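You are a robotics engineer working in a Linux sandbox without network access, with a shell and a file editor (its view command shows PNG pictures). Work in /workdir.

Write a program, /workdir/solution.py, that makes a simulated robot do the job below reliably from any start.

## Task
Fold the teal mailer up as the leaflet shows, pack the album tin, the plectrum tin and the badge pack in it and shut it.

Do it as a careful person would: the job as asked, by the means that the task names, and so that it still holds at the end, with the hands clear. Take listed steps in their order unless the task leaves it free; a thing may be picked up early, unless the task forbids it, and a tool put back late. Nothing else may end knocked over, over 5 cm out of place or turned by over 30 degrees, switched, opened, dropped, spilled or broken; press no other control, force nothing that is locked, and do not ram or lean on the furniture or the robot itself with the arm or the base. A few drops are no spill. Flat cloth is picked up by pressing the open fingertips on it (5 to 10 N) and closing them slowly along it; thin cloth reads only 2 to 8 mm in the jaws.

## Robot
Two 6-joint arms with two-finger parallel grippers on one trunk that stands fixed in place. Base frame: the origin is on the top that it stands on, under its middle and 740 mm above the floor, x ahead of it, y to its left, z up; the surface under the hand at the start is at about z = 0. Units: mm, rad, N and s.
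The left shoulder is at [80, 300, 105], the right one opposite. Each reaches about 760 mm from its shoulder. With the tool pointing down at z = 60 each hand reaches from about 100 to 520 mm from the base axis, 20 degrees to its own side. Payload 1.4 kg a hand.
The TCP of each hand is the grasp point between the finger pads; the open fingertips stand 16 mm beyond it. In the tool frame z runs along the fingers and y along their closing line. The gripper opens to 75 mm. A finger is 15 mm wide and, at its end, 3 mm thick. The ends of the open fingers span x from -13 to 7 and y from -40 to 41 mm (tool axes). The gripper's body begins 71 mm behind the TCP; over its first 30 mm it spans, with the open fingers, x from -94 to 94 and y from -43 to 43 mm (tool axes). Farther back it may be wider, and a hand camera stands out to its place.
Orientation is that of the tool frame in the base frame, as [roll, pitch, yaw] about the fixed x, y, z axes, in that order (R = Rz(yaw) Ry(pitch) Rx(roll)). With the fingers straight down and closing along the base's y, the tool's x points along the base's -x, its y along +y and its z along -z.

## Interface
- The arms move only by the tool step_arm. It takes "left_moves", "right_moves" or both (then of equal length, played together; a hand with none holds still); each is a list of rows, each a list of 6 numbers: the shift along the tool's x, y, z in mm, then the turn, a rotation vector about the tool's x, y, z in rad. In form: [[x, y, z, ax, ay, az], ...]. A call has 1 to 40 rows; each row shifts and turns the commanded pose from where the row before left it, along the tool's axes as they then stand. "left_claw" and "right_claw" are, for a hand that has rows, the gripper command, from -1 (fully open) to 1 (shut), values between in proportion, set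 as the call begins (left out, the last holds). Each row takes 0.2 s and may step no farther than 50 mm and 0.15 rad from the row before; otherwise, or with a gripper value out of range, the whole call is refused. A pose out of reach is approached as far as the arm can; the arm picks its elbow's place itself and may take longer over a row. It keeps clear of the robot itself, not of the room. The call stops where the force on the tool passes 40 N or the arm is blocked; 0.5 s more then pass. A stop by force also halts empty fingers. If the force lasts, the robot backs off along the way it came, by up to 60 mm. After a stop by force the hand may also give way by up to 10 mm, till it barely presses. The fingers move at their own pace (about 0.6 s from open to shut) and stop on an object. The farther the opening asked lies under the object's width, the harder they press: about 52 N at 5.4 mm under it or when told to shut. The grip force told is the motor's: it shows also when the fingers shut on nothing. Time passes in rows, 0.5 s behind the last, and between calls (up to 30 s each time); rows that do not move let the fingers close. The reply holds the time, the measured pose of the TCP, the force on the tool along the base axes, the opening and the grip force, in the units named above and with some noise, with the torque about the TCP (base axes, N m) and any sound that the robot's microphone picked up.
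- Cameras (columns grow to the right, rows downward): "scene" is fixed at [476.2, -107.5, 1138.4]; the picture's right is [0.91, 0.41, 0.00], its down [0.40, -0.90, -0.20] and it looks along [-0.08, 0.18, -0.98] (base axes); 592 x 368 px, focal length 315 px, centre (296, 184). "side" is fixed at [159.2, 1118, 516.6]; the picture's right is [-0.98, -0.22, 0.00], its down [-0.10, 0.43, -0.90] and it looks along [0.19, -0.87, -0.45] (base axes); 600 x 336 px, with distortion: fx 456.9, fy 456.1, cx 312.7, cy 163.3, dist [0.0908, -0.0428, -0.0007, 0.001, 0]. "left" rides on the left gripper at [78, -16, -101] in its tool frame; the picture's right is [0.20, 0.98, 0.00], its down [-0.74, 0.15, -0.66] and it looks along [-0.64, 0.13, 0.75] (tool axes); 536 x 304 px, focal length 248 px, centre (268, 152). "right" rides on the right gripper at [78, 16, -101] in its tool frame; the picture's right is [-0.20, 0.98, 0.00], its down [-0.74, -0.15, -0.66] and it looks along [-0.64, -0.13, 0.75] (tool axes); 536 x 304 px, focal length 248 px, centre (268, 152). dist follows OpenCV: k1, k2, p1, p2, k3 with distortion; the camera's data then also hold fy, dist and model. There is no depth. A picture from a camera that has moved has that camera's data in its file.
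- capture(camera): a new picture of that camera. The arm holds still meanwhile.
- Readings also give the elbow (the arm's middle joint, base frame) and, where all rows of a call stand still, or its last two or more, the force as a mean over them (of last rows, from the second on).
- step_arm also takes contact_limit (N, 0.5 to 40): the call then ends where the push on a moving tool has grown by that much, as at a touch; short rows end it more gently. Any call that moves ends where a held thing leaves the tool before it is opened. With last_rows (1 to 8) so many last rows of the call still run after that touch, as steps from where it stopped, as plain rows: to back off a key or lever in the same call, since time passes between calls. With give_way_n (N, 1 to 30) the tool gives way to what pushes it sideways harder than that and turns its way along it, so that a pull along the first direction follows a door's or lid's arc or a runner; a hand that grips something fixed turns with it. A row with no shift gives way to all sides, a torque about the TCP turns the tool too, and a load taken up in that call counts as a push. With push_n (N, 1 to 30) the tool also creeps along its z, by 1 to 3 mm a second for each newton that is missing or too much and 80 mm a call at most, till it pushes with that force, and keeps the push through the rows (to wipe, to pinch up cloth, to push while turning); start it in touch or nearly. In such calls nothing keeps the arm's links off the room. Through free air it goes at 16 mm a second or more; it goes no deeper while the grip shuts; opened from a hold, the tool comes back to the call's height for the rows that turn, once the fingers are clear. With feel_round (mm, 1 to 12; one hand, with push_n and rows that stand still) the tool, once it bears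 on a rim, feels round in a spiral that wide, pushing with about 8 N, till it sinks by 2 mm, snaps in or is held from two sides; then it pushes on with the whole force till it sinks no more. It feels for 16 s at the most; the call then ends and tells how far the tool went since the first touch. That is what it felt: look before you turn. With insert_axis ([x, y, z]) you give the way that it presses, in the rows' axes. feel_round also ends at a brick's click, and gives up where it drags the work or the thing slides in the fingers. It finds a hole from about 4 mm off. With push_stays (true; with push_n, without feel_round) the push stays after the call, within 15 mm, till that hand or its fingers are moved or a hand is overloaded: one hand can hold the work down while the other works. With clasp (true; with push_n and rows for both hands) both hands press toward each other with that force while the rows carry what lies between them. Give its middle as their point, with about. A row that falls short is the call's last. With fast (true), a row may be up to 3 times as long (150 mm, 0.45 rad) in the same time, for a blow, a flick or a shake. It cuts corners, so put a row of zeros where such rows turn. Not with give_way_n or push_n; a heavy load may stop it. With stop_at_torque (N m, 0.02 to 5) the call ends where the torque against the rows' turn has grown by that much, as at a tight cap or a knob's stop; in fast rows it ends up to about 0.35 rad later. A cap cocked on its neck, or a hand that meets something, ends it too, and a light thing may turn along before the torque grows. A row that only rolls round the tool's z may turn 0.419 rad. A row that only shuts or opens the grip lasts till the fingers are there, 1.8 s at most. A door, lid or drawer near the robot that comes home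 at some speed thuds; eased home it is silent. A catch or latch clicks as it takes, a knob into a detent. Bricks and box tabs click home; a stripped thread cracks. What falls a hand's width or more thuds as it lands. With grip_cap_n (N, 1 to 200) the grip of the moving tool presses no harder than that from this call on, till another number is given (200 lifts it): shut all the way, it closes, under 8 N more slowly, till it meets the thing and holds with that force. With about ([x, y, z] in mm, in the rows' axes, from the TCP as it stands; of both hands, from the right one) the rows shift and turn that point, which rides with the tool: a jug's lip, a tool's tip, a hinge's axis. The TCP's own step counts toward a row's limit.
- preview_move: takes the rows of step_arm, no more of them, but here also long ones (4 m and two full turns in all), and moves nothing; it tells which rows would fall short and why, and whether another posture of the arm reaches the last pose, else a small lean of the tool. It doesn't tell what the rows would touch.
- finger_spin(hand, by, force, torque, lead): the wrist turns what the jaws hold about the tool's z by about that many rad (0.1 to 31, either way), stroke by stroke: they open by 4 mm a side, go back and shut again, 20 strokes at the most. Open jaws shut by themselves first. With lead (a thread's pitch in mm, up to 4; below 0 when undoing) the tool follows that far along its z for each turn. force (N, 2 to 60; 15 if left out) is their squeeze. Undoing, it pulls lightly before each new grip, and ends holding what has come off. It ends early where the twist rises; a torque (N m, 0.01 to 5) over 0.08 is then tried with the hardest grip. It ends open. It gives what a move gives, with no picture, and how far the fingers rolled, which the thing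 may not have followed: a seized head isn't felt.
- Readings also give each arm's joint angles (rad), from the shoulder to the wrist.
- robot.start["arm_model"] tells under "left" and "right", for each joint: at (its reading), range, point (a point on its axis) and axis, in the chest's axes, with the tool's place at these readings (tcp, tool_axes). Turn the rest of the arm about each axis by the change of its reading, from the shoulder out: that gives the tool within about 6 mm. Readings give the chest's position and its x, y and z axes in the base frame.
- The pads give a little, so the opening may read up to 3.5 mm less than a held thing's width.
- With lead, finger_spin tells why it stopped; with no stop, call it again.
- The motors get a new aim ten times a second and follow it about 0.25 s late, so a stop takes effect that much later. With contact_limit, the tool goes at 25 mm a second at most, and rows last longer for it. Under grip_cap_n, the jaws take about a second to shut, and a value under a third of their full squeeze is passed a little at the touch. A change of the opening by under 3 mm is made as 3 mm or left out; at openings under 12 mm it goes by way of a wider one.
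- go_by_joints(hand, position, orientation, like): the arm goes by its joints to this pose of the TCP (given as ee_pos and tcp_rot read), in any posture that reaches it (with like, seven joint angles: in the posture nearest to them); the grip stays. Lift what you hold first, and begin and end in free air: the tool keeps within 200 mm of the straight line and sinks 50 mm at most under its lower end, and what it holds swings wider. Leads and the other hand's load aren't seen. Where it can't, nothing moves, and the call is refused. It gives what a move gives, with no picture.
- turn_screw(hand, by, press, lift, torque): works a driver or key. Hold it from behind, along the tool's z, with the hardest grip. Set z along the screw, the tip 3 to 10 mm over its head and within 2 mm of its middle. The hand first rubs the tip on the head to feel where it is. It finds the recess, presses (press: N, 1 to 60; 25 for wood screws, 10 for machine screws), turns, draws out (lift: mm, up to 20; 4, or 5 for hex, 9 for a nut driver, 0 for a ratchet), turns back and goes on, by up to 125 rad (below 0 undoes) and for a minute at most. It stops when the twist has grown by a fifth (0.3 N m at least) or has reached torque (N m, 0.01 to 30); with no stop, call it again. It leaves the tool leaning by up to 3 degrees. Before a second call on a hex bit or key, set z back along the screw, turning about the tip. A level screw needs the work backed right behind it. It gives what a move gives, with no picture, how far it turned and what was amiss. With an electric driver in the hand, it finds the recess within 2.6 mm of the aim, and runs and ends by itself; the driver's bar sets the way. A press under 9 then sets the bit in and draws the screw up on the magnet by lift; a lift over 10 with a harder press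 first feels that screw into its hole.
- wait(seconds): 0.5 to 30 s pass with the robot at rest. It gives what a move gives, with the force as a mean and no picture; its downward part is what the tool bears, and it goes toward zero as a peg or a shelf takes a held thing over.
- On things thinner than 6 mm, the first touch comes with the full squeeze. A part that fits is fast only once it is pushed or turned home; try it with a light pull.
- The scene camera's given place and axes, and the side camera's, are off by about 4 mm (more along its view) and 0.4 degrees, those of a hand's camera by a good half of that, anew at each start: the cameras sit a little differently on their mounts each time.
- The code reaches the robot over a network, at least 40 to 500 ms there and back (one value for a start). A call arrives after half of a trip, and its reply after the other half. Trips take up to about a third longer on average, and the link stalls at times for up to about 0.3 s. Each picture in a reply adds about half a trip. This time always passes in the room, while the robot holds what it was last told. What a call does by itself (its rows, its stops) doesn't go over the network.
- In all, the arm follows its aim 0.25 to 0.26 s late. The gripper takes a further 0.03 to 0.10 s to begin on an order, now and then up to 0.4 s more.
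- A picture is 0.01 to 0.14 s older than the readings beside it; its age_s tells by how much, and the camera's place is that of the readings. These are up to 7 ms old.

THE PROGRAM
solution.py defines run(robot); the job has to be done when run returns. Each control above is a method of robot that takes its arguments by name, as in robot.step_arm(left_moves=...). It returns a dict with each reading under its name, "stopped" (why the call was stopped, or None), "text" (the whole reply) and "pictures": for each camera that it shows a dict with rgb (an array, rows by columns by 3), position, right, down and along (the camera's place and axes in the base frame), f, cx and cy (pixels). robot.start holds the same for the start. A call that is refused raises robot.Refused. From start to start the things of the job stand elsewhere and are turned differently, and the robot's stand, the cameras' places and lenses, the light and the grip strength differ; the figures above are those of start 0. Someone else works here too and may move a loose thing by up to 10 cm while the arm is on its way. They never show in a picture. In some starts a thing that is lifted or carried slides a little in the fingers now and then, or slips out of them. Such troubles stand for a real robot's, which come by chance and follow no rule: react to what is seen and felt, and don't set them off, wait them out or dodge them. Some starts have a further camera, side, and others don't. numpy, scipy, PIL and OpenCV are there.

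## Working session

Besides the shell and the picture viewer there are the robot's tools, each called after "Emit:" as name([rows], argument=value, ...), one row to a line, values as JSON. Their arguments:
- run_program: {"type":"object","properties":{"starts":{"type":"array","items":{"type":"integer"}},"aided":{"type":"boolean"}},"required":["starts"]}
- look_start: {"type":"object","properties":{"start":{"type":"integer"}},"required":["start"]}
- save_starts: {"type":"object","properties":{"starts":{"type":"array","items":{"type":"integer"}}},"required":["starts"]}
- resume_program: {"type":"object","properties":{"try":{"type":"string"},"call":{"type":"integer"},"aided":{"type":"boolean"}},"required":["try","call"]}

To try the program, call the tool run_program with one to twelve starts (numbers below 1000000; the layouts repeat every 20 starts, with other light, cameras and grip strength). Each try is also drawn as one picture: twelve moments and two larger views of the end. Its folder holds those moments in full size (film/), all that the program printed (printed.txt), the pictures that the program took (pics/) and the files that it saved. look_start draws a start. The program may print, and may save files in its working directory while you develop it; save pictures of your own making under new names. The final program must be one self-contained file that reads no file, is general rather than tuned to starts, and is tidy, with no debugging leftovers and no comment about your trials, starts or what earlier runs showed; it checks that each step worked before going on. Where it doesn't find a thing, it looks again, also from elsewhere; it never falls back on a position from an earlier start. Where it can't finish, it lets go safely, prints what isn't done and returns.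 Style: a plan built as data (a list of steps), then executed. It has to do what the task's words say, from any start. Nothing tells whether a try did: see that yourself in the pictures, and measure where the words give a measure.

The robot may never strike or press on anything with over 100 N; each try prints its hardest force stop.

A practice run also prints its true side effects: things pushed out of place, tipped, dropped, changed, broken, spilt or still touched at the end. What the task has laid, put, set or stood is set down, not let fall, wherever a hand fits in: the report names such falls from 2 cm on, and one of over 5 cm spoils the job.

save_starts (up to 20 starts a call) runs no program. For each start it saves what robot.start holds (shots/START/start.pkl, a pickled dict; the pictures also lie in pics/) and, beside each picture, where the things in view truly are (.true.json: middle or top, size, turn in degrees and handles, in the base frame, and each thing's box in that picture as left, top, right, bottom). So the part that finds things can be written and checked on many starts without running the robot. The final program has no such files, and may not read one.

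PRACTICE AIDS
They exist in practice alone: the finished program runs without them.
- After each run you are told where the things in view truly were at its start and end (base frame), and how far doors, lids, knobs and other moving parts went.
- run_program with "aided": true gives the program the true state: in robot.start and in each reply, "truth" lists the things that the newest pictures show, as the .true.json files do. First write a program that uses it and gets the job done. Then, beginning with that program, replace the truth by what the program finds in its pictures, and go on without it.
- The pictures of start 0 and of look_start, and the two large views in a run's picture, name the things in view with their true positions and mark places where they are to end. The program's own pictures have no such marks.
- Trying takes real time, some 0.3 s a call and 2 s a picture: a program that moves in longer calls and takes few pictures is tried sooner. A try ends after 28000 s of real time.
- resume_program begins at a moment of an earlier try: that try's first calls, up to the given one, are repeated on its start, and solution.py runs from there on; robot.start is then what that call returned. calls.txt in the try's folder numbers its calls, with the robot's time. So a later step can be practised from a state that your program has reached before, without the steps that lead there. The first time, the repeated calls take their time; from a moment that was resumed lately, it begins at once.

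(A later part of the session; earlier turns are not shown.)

Emit:
run_program(starts=[20,21,22,26,27,28,33,34], aided=true)

```text
start 20: the program ran to its end; ended at 952 s after 528 calls; force stops 0; side effects: none; picture: runs/057_start20/film.png
truly, at the start (base frame, mm): teal mailer middle [213.0, 84.0, 2.0], turned -88.0 degrees; album tin middle [390.0, -226.0, 8.0], turned -145.0 degrees; teal mailer inside top [217.0, 84.0, 3.0], turned -88.0 degrees; plectrum tin middle [542.0, -287.0, 8.0], turned -101.0 degrees; badge pack middle [487.0, -135.0, 8.0], turned 1.0 degrees; teal mailer left lid wing middle [398.0, 205.0, 2.0], turned to 0.0 degrees (shut 90.0, open 0.0); teal mailer left back ear middle [302.0, 209.0, 2.0], turned to 0.0 degrees (shut 90.0, open 0.0); teal mailer left inner wall middle [205.0, 298.0, 2.0], turned to 0.0 degrees (shut 90.0, open 0.0); teal mailer left wall top middle [206.0, 259.0, 2.0], turned to 0.0 degrees (shut 90.0, open 0.0); teal mailer lid middle [402.0, 91.0, 2.0], turned to -0.0 degrees (shut 90.0, open 0.0); teal mailer left outer wall middle [208.0, 219.0, 2.0], turned to -0.0 degrees (shut 90.0, open 0.0); teal mailer tuck flap middle [492.0, 94.0, 2.0], turned to -0.0 degrees (shut 90.0, open 0.0); teal mailer back wall middle [308.0, 87.0, 2.0], turned to -0.0 degrees (shut 90.0, open 0.0); teal mailer right inner wall middle [220.0, -130.0, 2.0], turned to 0.0 degrees (shut 90.0, open 0.0); teal mailer right lid wing middle [406.0, -23.0, 2.0], turned to 0.0 degrees (shut 90.0, open 0.0); teal mailer right wall top middle [219.0, -91.0, 2.0], turned to 0.0 degrees (shut 90.0, open 0.0)
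truly, at the end (base frame, mm): teal mailer middle [370.0, -16.0, 2.0], turned -80.0 degrees; album tin middle [365.0, -19.0, 11.0], turned -170.0 degrees; teal mailer inside top [374.0, -15.0, 3.0], turned -80.0 degrees; plectrum tin middle [366.0, -18.0, 27.0], turned 10.0 degrees; badge pack middle [369.0, -18.0, 43.0], turned 10.0 degrees; teal mailer tuck flap middle [296.0, -29.0, 117.0], turned to 47.8 degrees (shut 90.0, open 0.0); teal mailer left front ear middle [322.0, 72.0, 36.0], turned to 89.5 degrees (shut 90.0, open 0.0); teal mailer left lid wing middle [351.0, 63.0, 78.0], turned to 102.9 degrees (shut 90.0, open 0.0); teal mailer left wall top middle [353.0, 78.0, 75.0], turned to 81.0 degrees (shut 90.0, open 0.0); teal mailer front wall middle [312.0, -26.0, 38.0], turned to 91.0 degrees (shut 90.0, open 0.0); teal mailer left outer wall middle [353.0, 81.0, 38.0], turned to 89.7 degrees (shut 90.0, open 0.0); teal mailer left inner wall middle [354.0, 74.0, 40.0], turned to 98.4 degrees (shut 90.0, open 0.0); teal mailer lid middle [377.0, -15.0, 101.0], turned to 61.1 degrees (shut 90.0, open 0.0); teal mailer left back ear middle [385.0, 83.0, 36.0], turned to 89.5 degrees (shut 90.0, open 0.0); teal mailer right lid wing middle [379.0, -103.0, 77.0], turned to 88.7 degrees (shut 90.0, open 0.0); teal mailer back wall middle [427.0, -6.0, 38.0], turned to 91.0 degrees (shut 90.0, open 0.0)
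truly, parts that move: teal mailer left lid wing turns from 90 (shut) to 0 (open) degrees: 0 at the start, 0 to 172 on the way, 102.9 at the end; teal mailer left back ear turns from 90 (shut) to 0 (open) degrees: 0 at the start, -39.3 to 172 on the way, 89.5 at the end; teal mailer left inner wall turns from 90 (shut) to 0 (open) degrees: 0 at the start, 0 to 103.4 on the way, 98.4 at the end; teal mailer left wall top turns from 90 (shut) to 0 (open) degrees: 0 at the start, 0 to 98.2 on the way, 81 at the end; teal mailer lid turns from 90 (shut) to 0 (open) degrees: -0 at the start, -2 to 87.6 on the way, 61.1 at the end; teal mailer left outer wall turns from 90 (shut) to 0 (open) degrees: -0 at the start, -0.1 to 90.3 on the way, 89.7 at the end; teal mailer tuck flap turns from 90 (shut) to 0 (open) degrees: -0 at the start, -0 to 107.1 on the way, 47.8 at the end; teal mailer back wall turns from 90 (shut) to 0 (open) degrees: -0 at the start, -0 to 151.9 on the way, 91 at the end
!504 the cameras do not make out the lid.
!528 the lid does not stay shut.
FAILED tuck the flap in and shut the lid
528 F=91 B=91 L=61 T=48 lFE=90 lBE=90 lWg=103 lO=90 lW=81 lI=98 rFE=90 rBE=90 rWg=89 rO=90 rW=80 rI=100 @370,-16,0,-80

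start 21: the program ran to its end; ended at 917 s after 501 calls; force stops 0; side effects: none; picture: runs/057_start21/film.png
truly, at the start (base frame, mm): teal mailer middle [294.0, 111.0, 2.0], turned 75.0 degrees; album tin middle [399.0, -215.0, 8.0], turned 30.0 degrees; teal mailer inside top [290.0, 112.0, 3.0], turned 75.0 degrees; plectrum tin middle [449.0, -325.0, 8.0], turned 87.0 degrees; badge pack middle [525.0, -218.0, 8.0], turned 129.0 degrees; teal mailer right inner wall middle [348.0, 318.0, 2.0], turned to 0.0 degrees (shut 90.0, open 0.0); teal mailer right wall top middle [338.0, 280.0, 2.0], turned to 0.0 degrees (shut 90.0, open 0.0); teal mailer right outer wall middle [328.0, 241.0, 2.0], turned to -0.0 degrees (shut 90.0, open 0.0); teal mailer right front ear middle [416.0, 204.0, 2.0], turned to -0.0 degrees (shut 90.0, open 0.0); teal mailer right back ear middle [233.0, 252.0, 2.0], turned to 0.0 degrees (shut 90.0, open 0.0); teal mailer front wall middle [386.0, 87.0, 2.0], turned to 0.0 degrees (shut 90.0, open 0.0); teal mailer back wall middle [201.0, 135.0, 2.0], turned to -0.0 degrees (shut 90.0, open 0.0); teal mailer left inner wall middle [240.0, -96.0, 2.0], turned to 0.0 degrees (shut 90.0, open 0.0); teal mailer right lid wing middle [140.0, 269.0, 2.0], turned to 0.0 degrees (shut 90.0, open 0.0); teal mailer left front ear middle [354.0, -30.0, 2.0], turned to -0.0 degrees (shut 90.0, open 0.0); teal mailer left wall top middle [250.0, -58.0, 2.0], turned to 0.0 degrees (shut 90.0, open 0.0)
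truly, at the end (base frame, mm): teal mailer middle [386.0, -2.0, 2.0], turned -77.0 degrees; album tin middle [380.0, -5.0, 11.0], turned 13.0 degrees; teal mailer inside top [390.0, -1.0, 3.0], turned -77.0 degrees; plectrum tin middle [382.0, -4.0, 27.0], turned 12.0 degrees; badge pack middle [385.0, -4.0, 43.0], turned -168.0 degrees; teal mailer left wall top middle [365.0, 91.0, 75.0], turned to 81.3 degrees (shut 90.0, open 0.0); teal mailer left lid wing middle [363.0, 76.0, 79.0], turned to 102.9 degrees (shut 90.0, open 0.0); teal mailer tuck flap middle [313.0, -18.0, 119.0], turned to 46.8 degrees (shut 90.0, open 0.0); teal mailer left front ear middle [334.0, 84.0, 36.0], turned to 89.5 degrees (shut 90.0, open 0.0); teal mailer left outer wall middle [364.0, 94.0, 38.0], turned to 89.7 degrees (shut 90.0, open 0.0); teal mailer left inner wall middle [366.0, 87.0, 40.0], turned to 98.0 degrees (shut 90.0, open 0.0); teal mailer lid middle [393.0, 0.0, 102.0], turned to 60.5 degrees (shut 90.0, open 0.0); teal mailer left back ear middle [396.0, 98.0, 36.0], turned to 89.5 degrees (shut 90.0, open 0.0); teal mailer front wall middle [329.0, -14.0, 38.0], turned to 91.0 degrees (shut 90.0, open 0.0); teal mailer back wall middle [443.0, 11.0, 38.0], turned to 91.0 degrees (shut 90.0, open 0.0); teal mailer right lid wing middle [399.0, -89.0, 78.0], turned to 88.7 degrees (shut 90.0, open 0.0)
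truly, parts that move: teal mailer right inner wall turns from 90 (shut) to 0 (open) degrees: 0 at the start, 0 to 111.5 on the way, 99.7 at the end; teal mailer right wall top turns from 90 (shut) to 0 (open) degrees: 0 at the start, 0 to 95.1 on the way, 79.7 at the end; teal mailer right outer wall turns from 90 (shut) to 0 (open) degrees: -0 at the start, -0 to 90.3 on the way, 89.7 at the end; teal mailer right front ear turns from 90 (shut) to 0 (open) degrees: -0 at the start, -36.1 to 166.6 on the way, 89.5 at the end; teal mailer right back ear turns from 90 (shut) to 0 (open) degrees: 0 at the start, -35.6 to 171.7 on the way, 89.5 at the end; teal mailer front wall turns from 90 (shut) to 0 (open) degrees: 0 at the start, 0 to 150 on the way, 91 at the end; teal mailer back wall turns from 90 (shut) to 0 (open) degrees: -0 at the start, -0 to 150.9 on the way, 91 at the end; teal mailer left inner wall turns from 90 (shut) to 0 (open) degrees: 0 at the start, 0 to 110.1 on the way, 98 at the end
!266 the arm fell short.
!474 the lid does not stay shut.
!501 the lid does not stay shut.
FAILED tuck the flap in and shut the lid
501 F=91 B=91 L=60 T=47 lFE=90 lBE=90 lWg=103 lO=90 lW=81 lI=98 rFE=90 rBE=90 rWg=89 rO=90 rW=80 rI=100 @386,-2,0,-77

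start 22: the program ran to its end; ended at 870 s after 507 calls; force stops 0; side effects: none; picture: runs/057_start22/film.png
truly, at the start (base frame, mm): teal mailer middle [416.0, 39.0, 2.0], turned -93.0 degrees; album tin middle [189.0, -181.0, 8.0], turned 125.0 degrees; teal mailer inside top [420.0, 39.0, 3.0], turned -93.0 degrees; plectrum tin middle [548.0, -227.0, 8.0], turned -93.0 degrees; badge pack middle [302.0, -261.0, 8.0], turned 136.0 degrees; teal mailer left inner wall middle [426.0, 253.0, 2.0], turned to 0.0 degrees (shut 90.0, open 0.0); teal mailer left wall top middle [424.0, 214.0, 2.0], turned to 0.0 degrees (shut 90.0, open 0.0); teal mailer left outer wall middle [423.0, 174.0, 2.0], turned to -0.0 degrees (shut 90.0, open 0.0); teal mailer right inner wall middle [406.0, -175.0, 2.0], turned to 0.0 degrees (shut 90.0, open 0.0); teal mailer left front ear middle [328.0, 165.0, 2.0], turned to -0.0 degrees (shut 90.0, open 0.0); teal mailer right wall top middle [408.0, -135.0, 2.0], turned to 0.0 degrees (shut 90.0, open 0.0); teal mailer left back ear middle [516.0, 156.0, 2.0], turned to 0.0 degrees (shut 90.0, open 0.0); teal mailer right outer wall middle [410.0, -96.0, 2.0], turned to -0.0 degrees (shut 90.0, open 0.0); teal mailer right front ear middle [316.0, -78.0, 2.0], turned to -0.0 degrees (shut 90.0, open 0.0); teal mailer right back ear middle [504.0, -87.0, 2.0], turned to 0.0 degrees (shut 90.0, open 0.0); teal mailer left lid wing middle [611.0, 144.0, 2.0], turned to 0.0 degrees (shut 90.0, open 0.0)
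truly, at the end (base frame, mm): teal mailer middle [334.0, -3.0, 2.0], turned -86.0 degrees; album tin middle [335.0, -5.0, 11.0], turned 5.0 degrees; teal mailer inside top [338.0, -2.0, 3.0], turned -86.0 degrees; plectrum tin middle [337.0, -2.0, 27.0], turned -175.0 degrees; badge pack middle [338.0, -2.0, 43.0], turned -176.0 degrees; mailer leaflet middle [629.0, 505.0, 133.0], turned -90.0 degrees; teal mailer left wall top middle [328.0, 92.0, 75.0], turned to 80.8 degrees (shut 90.0, open 0.0); teal mailer right wall top middle [341.0, -98.0, 75.0], turned to 80.5 degrees (shut 90.0, open 0.0); teal mailer left outer wall middle [327.0, 96.0, 38.0], turned to 89.7 degrees (shut 90.0, open 0.0); teal mailer right front ear middle [308.0, -100.0, 37.0], turned to 89.5 degrees (shut 90.0, open 0.0); teal mailer left front ear middle [295.0, 90.0, 37.0], turned to 89.5 degrees (shut 90.0, open 0.0); teal mailer right outer wall middle [341.0, -101.0, 38.0], turned to 89.7 degrees (shut 90.0, open 0.0); teal mailer left inner wall middle [328.0, 89.0, 40.0], turned to 98.5 degrees (shut 90.0, open 0.0); teal mailer left back ear middle [359.0, 95.0, 36.0], turned to 89.5 degrees (shut 90.0, open 0.0); teal mailer right inner wall middle [341.0, -94.0, 40.0], turned to 98.9 degrees (shut 90.0, open 0.0); teal mailer right lid wing middle [342.0, -90.0, 45.0], turned to 89.2 degrees (shut 90.0, open 0.0)
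truly, parts that move: teal mailer left inner wall turns from 90 (shut) to 0 (open) degrees: 0 at the start, 0 to 106.2 on the way, 98.5 at the end; teal mailer left wall top turns from 90 (shut) to 0 (open) degrees: 0 at the start, 0 to 98.2 on the way, 80.8 at the end; teal mailer left outer wall turns from 90 (shut) to 0 (open) degrees: -0 at the start, -0.1 to 90.3 on the way, 89.7 at the end; teal mailer right inner wall turns from 90 (shut) to 0 (open) degrees: 0 at the start, -0.1 to 110.8 on the way, 98.9 at the end; teal mailer left front ear turns from 90 (shut) to 0 (open) degrees: -0 at the start, -39.7 to 169.1 on the way, 89.5 at the end; teal mailer right wall top turns from 90 (shut) to 0 (open) degrees: 0 at the start, 0 to 98.1 on the way, 80.5 at the end; teal mailer left back ear turns from 90 (shut) to 0 (open) degrees: 0 at the start, -35.5 to 171.7 on the way, 89.5 at the end; teal mailer right outer wall turns from 90 (shut) to 0 (open) degrees: -0 at the start, -0 to 90.3 on the way, 89.7 at the end
!170 the mailer does not follow the fingers.
507 F=89 B=91 L=92 T=88 lFE=90 lBE=90 lWg=103 lO=90 lW=81 lI=98 rFE=90 rBE=90 rWg=89 rO=90 rW=80 rI=99 @334,-3,0,-86

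start 26: the program ran to its end; ended at 126 s after 62 calls; force stops 0; side effects: mo badges is still touched; badge pack was let fall 5 cm into its place; picture: runs/057_start26/film.png
truly, at the start (base frame, mm): teal mailer middle [372.0, 46.0, 2.0], turned 86.0 degrees; album tin middle [336.0, -316.0, 8.0], turned -13.0 degrees; teal mailer inside top [368.0, 46.0, 3.0], turned 86.0 degrees; plectrum tin middle [110.0, -139.0, 8.0], turned -116.0 degrees; badge pack middle [555.0, -98.0, 8.0], turned 98.0 degrees; teal mailer right inner wall middle [388.0, 260.0, 2.0], turned to 0.0 degrees (shut 90.0, open 0.0); teal mailer right wall top middle [385.0, 220.0, 2.0], turned to 0.0 degrees (shut 90.0, open 0.0); teal mailer right outer wall middle [382.0, 181.0, 2.0], turned to -0.0 degrees (shut 90.0, open 0.0); teal mailer left inner wall middle [355.0, -167.0, 2.0], turned to 0.0 degrees (shut 90.0, open 0.0); teal mailer right front ear middle [475.0, 160.0, 2.0], turned to -0.0 degrees (shut 90.0, open 0.0); teal mailer right back ear middle [287.0, 174.0, 2.0], turned to 0.0 degrees (shut 90.0, open 0.0); teal mailer left wall top middle [358.0, -128.0, 2.0], turned to 0.0 degrees (shut 90.0, open 0.0); teal mailer left outer wall middle [361.0, -88.0, 2.0], turned to -0.0 degrees (shut 90.0, open 0.0); teal mailer left front ear middle [456.0, -82.0, 2.0], turned to -0.0 degrees (shut 90.0, open 0.0); teal mailer right lid wing middle [192.0, 175.0, 2.0], turned to 0.0 degrees (shut 90.0, open 0.0); teal mailer left back ear middle [269.0, -68.0, 2.0], turned to 0.0 degrees (shut 90.0, open 0.0)
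truly, at the end (base frame, mm): teal mailer middle [331.0, 46.0, 2.0], turned 75.0 degrees; album tin middle [491.0, -414.0, 8.0], turned 0.0 degrees; teal mailer inside top [328.0, 47.0, 3.0], turned 75.0 degrees; plectrum tin middle [289.0, -416.0, 8.0], turned -179.0 degrees; badge pack middle [444.0, -143.0, 52.0], turned 92.0 degrees; teal mailer left front ear middle [390.0, -96.0, 2.0], turned to 0.0 degrees (shut 90.0, open 0.0); teal mailer left outer wall middle [296.0, -84.0, 2.0], turned to -0.0 degrees (shut 90.0, open 0.0); teal mailer left wall top middle [285.0, -123.0, 2.0], turned to 0.0 degrees (shut 90.0, open 0.0); teal mailer front wall middle [423.0, 21.0, 2.0], turned to -0.0 degrees (shut 90.0, open 0.0); teal mailer left inner wall middle [275.0, -160.0, 2.0], turned to 0.0 degrees (shut 90.0, open 0.0); teal mailer left back ear middle [208.0, -46.0, 2.0], turned to 0.0 degrees (shut 90.0, open 0.0); teal mailer right inner wall middle [388.0, 252.0, 2.0], turned to 0.0 degrees (shut 90.0, open 0.0); teal mailer right front ear middle [454.0, 138.0, 2.0], turned to 0.0 degrees (shut 90.0, open 0.0); teal mailer right lid wing middle [179.0, 206.0, 2.0], turned to 0.0 degrees (shut 90.0, open 0.0); teal mailer back wall middle [239.0, 71.0, 2.0], turned to -0.0 degrees (shut 90.0, open 0.0); teal mailer right back ear middle [273.0, 188.0, 2.0], turned to 0.0 degrees (shut 90.0, open 0.0)
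truly, parts that move: teal mailer right inner wall turns from 90 (shut) to 0 (open) degrees: 0 at the start, 0 to 0 on the way, 0 at the end; teal mailer right wall top turns from 90 (shut) to 0 (open) degrees: 0 at the start, 0 to 0 on the way, 0 at the end; teal mailer right outer wall turns from 90 (shut) to 0 (open) degrees: -0 at the start, -0 to -0 on the way, 0 at the end; teal mailer left inner wall turns from 90 (shut) to 0 (open) degrees: 0 at the start, 0 to 0 on the way, 0 at the end; teal mailer right front ear turns from 90 (shut) to 0 (open) degrees: -0 at the start, -0 to -0 on the way, 0 at the end; teal mailer right back ear turns from 90 (shut) to 0 (open) degrees: 0 at the start, 0 to 0 on the way, 0 at the end; teal mailer left wall top turns from 90 (shut) to 0 (open) degrees: 0 at the start, 0 to 0 on the way, 0 at the end; teal mailer left outer wall turns from 90 (shut) to 0 (open) degrees: -0 at the start, -0 to -0 on the way, -0 at the end
!51 there is no free place for the badge pack.
!62 there is no free place for the badge pack.
FAILED lay the things aside
62  @331,46,0,75

start 27: the program ran to its end; ended at 71 s after 38 calls; force stops 0; side effects: mo album was dropped, not set down; album tin was let fall 5 cm into its place; picture: runs/057_start27/film.png
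truly, at the start (base frame, mm): teal mailer middle [304.0, 211.0, 2.0], turned 156.0 degrees; album tin middle [331.0, -138.0, 8.0], turned -143.0 degrees; teal mailer inside top [302.0, 208.0, 3.0], turned 156.0 degrees; plectrum tin middle [627.0, -93.0, 8.0], turned 142.0 degrees; badge pack middle [508.0, -142.0, 8.0], turned 30.0 degrees; teal mailer front wall middle [343.0, 298.0, 2.0], turned to 0.0 degrees (shut 90.0, open 0.0); teal mailer left front ear middle [453.0, 247.0, 2.0], turned to -0.0 degrees (shut 90.0, open 0.0); teal mailer left outer wall middle [427.0, 156.0, 2.0], turned to -0.0 degrees (shut 90.0, open 0.0); teal mailer left wall top middle [463.0, 140.0, 2.0], turned to 0.0 degrees (shut 90.0, open 0.0); teal mailer right front ear middle [232.0, 347.0, 2.0], turned to -0.0 degrees (shut 90.0, open 0.0); teal mailer left inner wall middle [499.0, 124.0, 2.0], turned to 0.0 degrees (shut 90.0, open 0.0); teal mailer back wall middle [265.0, 124.0, 2.0], turned to -0.0 degrees (shut 90.0, open 0.0); teal mailer right outer wall middle [181.0, 266.0, 2.0], turned to -0.0 degrees (shut 90.0, open 0.0); teal mailer left back ear middle [376.0, 76.0, 2.0], turned to 0.0 degrees (shut 90.0, open 0.0); teal mailer right wall top middle [144.0, 283.0, 2.0], turned to 0.0 degrees (shut 90.0, open 0.0); teal mailer right back ear middle [155.0, 175.0, 2.0], turned to 0.0 degrees (shut 90.0, open 0.0)
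truly, at the end (base frame, mm): teal mailer middle [304.0, 211.0, 2.0], turned 156.0 degrees; album tin middle [475.0, -317.0, 8.0], turned -167.0 degrees; teal mailer inside top [302.0, 208.0, 3.0], turned 156.0 degrees; plectrum tin middle [627.0, -93.0, 8.0], turned 142.0 degrees; badge pack middle [508.0, -142.0, 8.0], turned 30.0 degrees; teal mailer right front ear middle [232.0, 347.0, 2.0], turned to -0.0 degrees (shut 90.0, open 0.0); teal mailer front wall middle [343.0, 298.0, 2.0], turned to 0.0 degrees (shut 90.0, open 0.0); teal mailer right outer wall middle [181.0, 266.0, 2.0], turned to -0.0 degrees (shut 90.0, open 0.0); teal mailer right wall top middle [144.0, 283.0, 2.0], turned to 0.0 degrees (shut 90.0, open 0.0); teal mailer right inner wall middle [108.0, 299.0, 2.0], turned to 0.0 degrees (shut 90.0, open 0.0); teal mailer left front ear middle [453.0, 247.0, 2.0], turned to -0.0 degrees (shut 90.0, open 0.0); teal mailer right back ear middle [155.0, 175.0, 2.0], turned to 0.0 degrees (shut 90.0, open 0.0); teal mailer back wall middle [265.0, 124.0, 2.0], turned to -0.0 degrees (shut 90.0, open 0.0); teal mailer left outer wall middle [427.0, 156.0, 2.0], turned to -0.0 degrees (shut 90.0, open 0.0); mailer leaflet middle [629.0, 505.0, 133.0], turned -90.0 degrees; teal mailer left wall top middle [463.0, 140.0, 2.0], turned to 0.0 degrees (shut 90.0, open 0.0)
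truly, parts that move: teal mailer front wall turns from 90 (shut) to 0 (open) degrees: 0 at the start, 0 to 0 on the way, 0 at the end; teal mailer left front ear turns from 90 (shut) to 0 (open) degrees: -0 at the start, -0 to -0 on the way, -0 at the end; teal mailer left outer wall turns from 90 (shut) to 0 (open) degrees: -0 at the start, -0 to -0 on the way, -0 at the end; teal mailer left wall top turns from 90 (shut) to 0 (open) degrees: 0 at the start, 0 to 0 on the way, 0 at the end; teal mailer right front ear turns from 90 (shut) to 0 (open) degrees: -0 at the start, -0 to -0 on the way, -0 at the end; teal mailer left inner wall turns from 90 (shut) to 0 (open) degrees: 0 at the start, 0 to 0 on the way, 0 at the end; teal mailer back wall turns from 90 (shut) to 0 (open) degrees: -0 at the start, -0 to -0 on the way, -0 at the end; teal mailer right outer wall turns from 90 (shut) to 0 (open) degrees: -0 at the start, -0 to -0 on the way, -0 at the end
!26 stopped in row 4 (right hand): the held thing left the tool; the commanded pose is now the measured one.
!38 stopped in row 10 (right hand): the held thing left the tool; the commanded pose is now the measured one.
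FAILED lay the things aside
38  @304,211,0,156

start 28: the program ran to its end; ended at 860 s after 455 calls; force stops 0; side effects: none; picture: runs/057_start28/film.png
truly, at the start (base frame, mm): teal mailer middle [257.0, 158.0, 2.0], turned 8.0 degrees; album tin middle [126.0, -158.0, 8.0], turned 173.0 degrees; teal mailer inside top [257.0, 162.0, 3.0], turned 8.0 degrees; plectrum tin middle [274.0, -218.0, 8.0], turned 149.0 degrees; badge pack middle [250.0, -64.0, 8.0], turned -37.0 degrees; teal mailer right outer wall middle [391.0, 176.0, 2.0], turned to -0.0 degrees (shut 90.0, open 0.0); teal mailer right back ear middle [365.0, 267.0, 2.0], turned to 0.0 degrees (shut 90.0, open 0.0); teal mailer right wall top middle [431.0, 181.0, 2.0], turned to 0.0 degrees (shut 90.0, open 0.0); teal mailer right inner wall middle [470.0, 187.0, 2.0], turned to 0.0 degrees (shut 90.0, open 0.0); teal mailer right front ear middle [390.0, 81.0, 2.0], turned to -0.0 degrees (shut 90.0, open 0.0); teal mailer right lid wing middle [345.0, 361.0, 2.0], turned to 0.0 degrees (shut 90.0, open 0.0); teal mailer back wall middle [244.0, 252.0, 2.0], turned to -0.0 degrees (shut 90.0, open 0.0); teal mailer front wall middle [270.0, 63.0, 2.0], turned to 0.0 degrees (shut 90.0, open 0.0); teal mailer lid middle [232.0, 345.0, 2.0], turned to -0.0 degrees (shut 90.0, open 0.0); teal mailer left back ear middle [124.0, 235.0, 2.0], turned to 0.0 degrees (shut 90.0, open 0.0); teal mailer tuck flap middle [220.0, 435.0, 2.0], turned to -0.0 degrees (shut 90.0, open 0.0)
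truly, at the end (base frame, mm): teal mailer middle [361.0, -50.0, 2.0], turned -81.0 degrees; album tin middle [356.0, -54.0, 11.0], turned -172.0 degrees; plectrum tin middle [357.0, -53.0, 27.0], turned -172.0 degrees; badge pack middle [354.0, -54.0, 43.0], turned 7.0 degrees; teal mailer tuck flap middle [286.0, -61.0, 108.0], turned to 51.7 degrees (shut 90.0, open 0.0); teal mailer left front ear middle [315.0, 39.0, 36.0], turned to 89.5 degrees (shut 90.0, open 0.0); teal mailer left lid wing middle [343.0, 30.0, 75.0], turned to 102.9 degrees (shut 90.0, open 0.0); teal mailer left wall top middle [346.0, 44.0, 75.0], turned to 81.4 degrees (shut 90.0, open 0.0); teal mailer left outer wall middle [346.0, 48.0, 38.0], turned to 89.7 degrees (shut 90.0, open 0.0); teal mailer left inner wall middle [347.0, 41.0, 40.0], turned to 97.9 degrees (shut 90.0, open 0.0); teal mailer front wall middle [303.0, -59.0, 38.0], turned to 91.0 degrees (shut 90.0, open 0.0); teal mailer lid middle [366.0, -49.0, 99.0], turned to 63.9 degrees (shut 90.0, open 0.0); teal mailer left back ear middle [378.0, 49.0, 36.0], turned to 89.5 degrees (shut 90.0, open 0.0); teal mailer back wall middle [418.0, -41.0, 38.0], turned to 91.0 degrees (shut 90.0, open 0.0); teal mailer right lid wing middle [369.0, -137.0, 74.0], turned to 88.8 degrees (shut 90.0, open 0.0); teal mailer right front ear middle [344.0, -148.0, 36.0], turned to 89.5 degrees (shut 90.0, open 0.0)
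truly, parts that move: teal mailer right outer wall turns from 90 (shut) to 0 (open) degrees: -0 at the start, -0 to 90.3 on the way, 89.7 at the end; teal mailer right back ear turns from 90 (shut) to 0 (open) degrees: 0 at the start, -40.1 to 171.6 on the way, 89.5 at the end; teal mailer right wall top turns from 90 (shut) to 0 (open) degrees: 0 at the start, 0 to 98.3 on the way, 80.1 at the end; teal mailer right inner wall turns from 90 (shut) to 0 (open) degrees: 0 at the start, 0 to 112.2 on the way, 99.3 at the end; teal mailer right front ear turns from 90 (shut) to 0 (open) degrees: -0 at the start, -36.8 to 164.2 on the way, 89.5 at the end; teal mailer right lid wing turns from 90 (shut) to 0 (open) degrees: 0 at the start, 0 to 106.4 on the way, 88.8 at the end; teal mailer back wall turns from 90 (shut) to 0 (open) degrees: -0 at the start, -0 to 152.1 on the way, 91 at the end; teal mailer front wall turns from 90 (shut) to 0 (open) degrees: 0 at the start, -0.1 to 150.2 on the way, 91 at the end
!428 the lid does not stay shut.
!455 the lid does not stay shut.
FAILED tuck the flap in and shut the lid
455 F=91 B=91 L=64 T=52 lFE=90 lBE=90 lWg=103 lO=90 lW=81 lI=98 rFE=90 rBE=90 rWg=89 rO=90 rW=80 rI=99 @361,-50,0,-81

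start 33: the program ran to its end; ended at 765 s after 465 calls; force stops 0; side effects: mo box front is still touched; picture: runs/057_start33/film.png
truly, at the start (base frame, mm): teal mailer middle [221.0, 106.0, 2.0], turned -137.0 degrees; album tin middle [172.0, -215.0, 8.0], turned 159.0 degrees; teal mailer inside top [224.0, 103.0, 3.0], turned -137.0 degrees; plectrum tin middle [321.0, -294.0, 8.0], turned -130.0 degrees; badge pack middle [573.0, -65.0, 8.0], turned 34.0 degrees; teal mailer left inner wall middle [378.0, 251.0, 2.0], turned to 0.0 degrees (shut 90.0, open 0.0); teal mailer left wall top middle [350.0, 225.0, 2.0], turned to 0.0 degrees (shut 90.0, open 0.0); teal mailer left outer wall middle [320.0, 198.0, 2.0], turned to -0.0 degrees (shut 90.0, open 0.0); teal mailer left front ear middle [246.0, 258.0, 2.0], turned to -0.0 degrees (shut 90.0, open 0.0); teal mailer left back ear middle [374.0, 119.0, 2.0], turned to 0.0 degrees (shut 90.0, open 0.0); teal mailer tuck flap middle [411.0, -99.0, 2.0], turned to -0.0 degrees (shut 90.0, open 0.0); teal mailer right lid wing middle [266.0, -110.0, 2.0], turned to 0.0 degrees (shut 90.0, open 0.0); teal mailer left lid wing middle [434.0, 45.0, 2.0], turned to 0.0 degrees (shut 90.0, open 0.0); teal mailer lid middle [350.0, -33.0, 2.0], turned to -0.0 degrees (shut 90.0, open 0.0); teal mailer front wall middle [157.0, 176.0, 2.0], turned to 0.0 degrees (shut 90.0, open 0.0); teal mailer back wall middle [286.0, 36.0, 2.0], turned to -0.0 degrees (shut 90.0, open 0.0)
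truly, at the end (base frame, mm): teal mailer middle [310.0, -8.0, 2.0], turned -91.0 degrees; album tin middle [381.0, -427.0, 8.0], turned 180.0 degrees; teal mailer inside top [314.0, -8.0, 4.0], turned -91.0 degrees; plectrum tin middle [483.0, -429.0, 8.0], turned 179.0 degrees; badge pack middle [273.0, -425.0, 8.0], turned 0.0 degrees; teal mailer left front ear middle [276.0, 88.0, 38.0], turned to 88.8 degrees (shut 90.0, open 0.0); teal mailer front wall middle [249.0, -8.0, 38.0], turned to 87.8 degrees (shut 90.0, open 0.0); teal mailer left back ear middle [344.0, 87.0, 39.0], turned to 89.0 degrees (shut 90.0, open 0.0); teal mailer left outer wall middle [311.0, 127.0, 2.0], turned to 0.0 degrees (shut 90.0, open 0.0); teal mailer right front ear middle [274.0, -103.0, 38.0], turned to 89.5 degrees (shut 90.0, open 0.0); teal mailer back wall middle [369.0, -9.0, 40.0], turned to 88.3 degrees (shut 90.0, open 0.0); teal mailer right wall top middle [307.0, -104.0, 76.0], turned to 81.1 degrees (shut 90.0, open 0.0); teal mailer left wall top middle [312.0, 167.0, 3.0], turned to 0.6 degrees (shut 90.0, open 0.0); teal mailer right outer wall middle [308.0, -107.0, 39.0], turned to 89.7 degrees (shut 90.0, open 0.0); teal mailer right inner wall middle [308.0, -100.0, 41.0], turned to 98.3 degrees (shut 90.0, open 0.0); teal mailer lid middle [370.0, -9.0, 134.0], turned to 0.0 degrees (shut 90.0, open 0.0)
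truly, parts that move: teal mailer left inner wall turns from 90 (shut) to 0 (open) degrees: 0 at the start, -0.1 to 0.1 on the way, -0.1 at the end; teal mailer left wall top turns from 90 (shut) to 0 (open) degrees: 0 at the start, 0 to 0.9 on the way, 0.6 at the end; teal mailer left outer wall turns from 90 (shut) to 0 (open) degrees: -0 at the start, -0.1 to 5.8 on the way, 0 at the end; teal mailer left front ear turns from 90 (shut) to 0 (open) degrees: -0 at the start, -47.5 to 172 on the way, 88.8 at the end; teal mailer left back ear turns from 90 (shut) to 0 (open) degrees: 0 at the start, -37.6 to 171.8 on the way, 89 at the end; teal mailer tuck flap turns from 90 (shut) to 0 (open) degrees: -0 at the start, -0.2 to 45.5 on the way, 18.8 at the end; teal mailer right lid wing turns from 90 (shut) to 0 (open) degrees: 0 at the start, 0 to 1.1 on the way, 1 at the end; teal mailer left lid wing turns from 90 (shut) to 0 (open) degrees: 0 at the start, 0 to 0.1 on the way, 0.1 at the end
!276 the arm fell short.
!410 the arm fell short.
!465 the mailer does not stay put.
FAILED roll the right wall
465 F=88 B=88 T=19 lFE=89 lBE=89 rFE=90 rBE=90 rO=90 rW=81 rI=98 @310,-8,0,-91

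start 34: the program ran to its end; ended at 1145 s after 499 calls; force stops 0; side effects: none; picture: runs/057_start34/film.png
truly, at the start (base frame, mm): teal mailer middle [185.0, 136.0, 2.0], turned 175.0 degrees; album tin middle [243.0, -288.0, 8.0], turned -178.0 degrees; teal mailer inside top [185.0, 132.0, 3.0], turned 175.0 degrees; plectrum tin middle [354.0, -378.0, 8.0], turned 104.0 degrees; badge pack middle [346.0, -175.0, 8.0], turned -4.0 degrees; teal mailer left front ear middle [314.0, 220.0, 2.0], turned to -0.0 degrees (shut 90.0, open 0.0); teal mailer left inner wall middle [399.0, 119.0, 2.0], turned to 0.0 degrees (shut 90.0, open 0.0); teal mailer left wall top middle [360.0, 122.0, 2.0], turned to 0.0 degrees (shut 90.0, open 0.0); teal mailer left outer wall middle [320.0, 125.0, 2.0], turned to -0.0 degrees (shut 90.0, open 0.0); mailer leaflet middle [579.0, 455.0, 133.0], turned -90.0 degrees; teal mailer front wall middle [193.0, 231.0, 2.0], turned to 0.0 degrees (shut 90.0, open 0.0); teal mailer left lid wing middle [284.0, -62.0, 2.0], turned to 0.0 degrees (shut 90.0, open 0.0); teal mailer left back ear middle [299.0, 32.0, 2.0], turned to 0.0 degrees (shut 90.0, open 0.0); teal mailer tuck flap middle [163.0, -143.0, 2.0], turned to -0.0 degrees (shut 90.0, open 0.0); teal mailer right front ear middle [72.0, 240.0, 2.0], turned to -0.0 degrees (shut 90.0, open 0.0); teal mailer lid middle [170.0, -53.0, 2.0], turned to -0.0 degrees (shut 90.0, open 0.0)
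truly, at the end (base frame, mm): teal mailer middle [349.0, -7.0, 2.0], turned -84.0 degrees; album tin middle [346.0, -7.0, 11.0], turned -174.0 degrees; teal mailer inside top [353.0, -6.0, 3.0], turned -84.0 degrees; plectrum tin middle [347.0, -8.0, 27.0], turned -174.0 degrees; badge pack middle [350.0, -8.0, 43.0], turned 6.0 degrees; mailer leaflet middle [579.0, 455.0, 133.0], turned -90.0 degrees; teal mailer left wall top middle [339.0, 88.0, 75.0], turned to 81.0 degrees (shut 90.0, open 0.0); teal mailer right wall top middle [359.0, -101.0, 75.0], turned to 80.1 degrees (shut 90.0, open 0.0); teal mailer right front ear middle [326.0, -104.0, 37.0], turned to 89.5 degrees (shut 90.0, open 0.0); teal mailer left outer wall middle [339.0, 91.0, 38.0], turned to 89.7 degrees (shut 90.0, open 0.0); bench video light middle [246.0, 760.0, 257.0], turned 54.0 degrees; teal mailer right outer wall middle [359.0, -104.0, 38.0], turned to 89.7 degrees (shut 90.0, open 0.0); teal mailer left front ear middle [306.0, 85.0, 37.0], turned to 89.5 degrees (shut 90.0, open 0.0); teal mailer left inner wall middle [340.0, 84.0, 40.0], turned to 98.4 degrees (shut 90.0, open 0.0); teal mailer left back ear middle [371.0, 91.0, 36.0], turned to 89.5 degrees (shut 90.0, open 0.0); teal mailer right inner wall middle [358.0, -97.0, 40.0], turned to 99.3 degrees (shut 90.0, open 0.0)
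truly, parts that move: teal mailer left front ear turns from 90 (shut) to 0 (open) degrees: -0 at the start, -33 to 164.7 on the way, 89.5 at the end; teal mailer left inner wall turns from 90 (shut) to 0 (open) degrees: 0 at the start, 0 to 107.3 on the way, 98.4 at the end; teal mailer left wall top turns from 90 (shut) to 0 (open) degrees: 0 at the start, 0 to 98.2 on the way, 81 at the end; teal mailer left outer wall turns from 90 (shut) to 0 (open) degrees: -0 at the start, -0.1 to 90.3 on the way, 89.7 at the end; teal mailer front wall turns from 90 (shut) to 0 (open) degrees: 0 at the start, 0 to 149 on the way, 89.3 at the end; teal mailer left lid wing turns from 90 (shut) to 0 (open) degrees: 0 at the start, 0 to 172 on the way, 103.1 at the end; teal mailer left back ear turns from 90 (shut) to 0 (open) degrees: 0 at the start, -44.8 to 171.9 on the way, 89.5 at the end; teal mailer tuck flap turns from 90 (shut) to 0 (open) degrees: -0 at the start, -0 to 120.8 on the way, 88.3 at the end

499 F=89 B=91 L=91 T=88 lFE=90 lBE=90 lWg=103 lO=90 lW=81 lI=98 rFE=90 rBE=90 rWg=89 rO=90 rW=80 rI=99 @349,-7,0,-84
```

```bash
cd /workdir; ls; wc -l src/*.py
```

```text
L
P
V
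__pycache__
build.py
core.py
dbg.py
dev.py
geo.py
kin.py
lib.py
model.py
ops.py
pics
runs
shots
solution.py
src
start0
tmp
tools.py
  191 src/a_geom.py
   91 src/b_arm.py
  242 src/c_view.py
  180 src/d_belief.py
  354 src/e_motion.py
  695 src/f_steps.py
   64 src/g_plan.py
 1817 total
```

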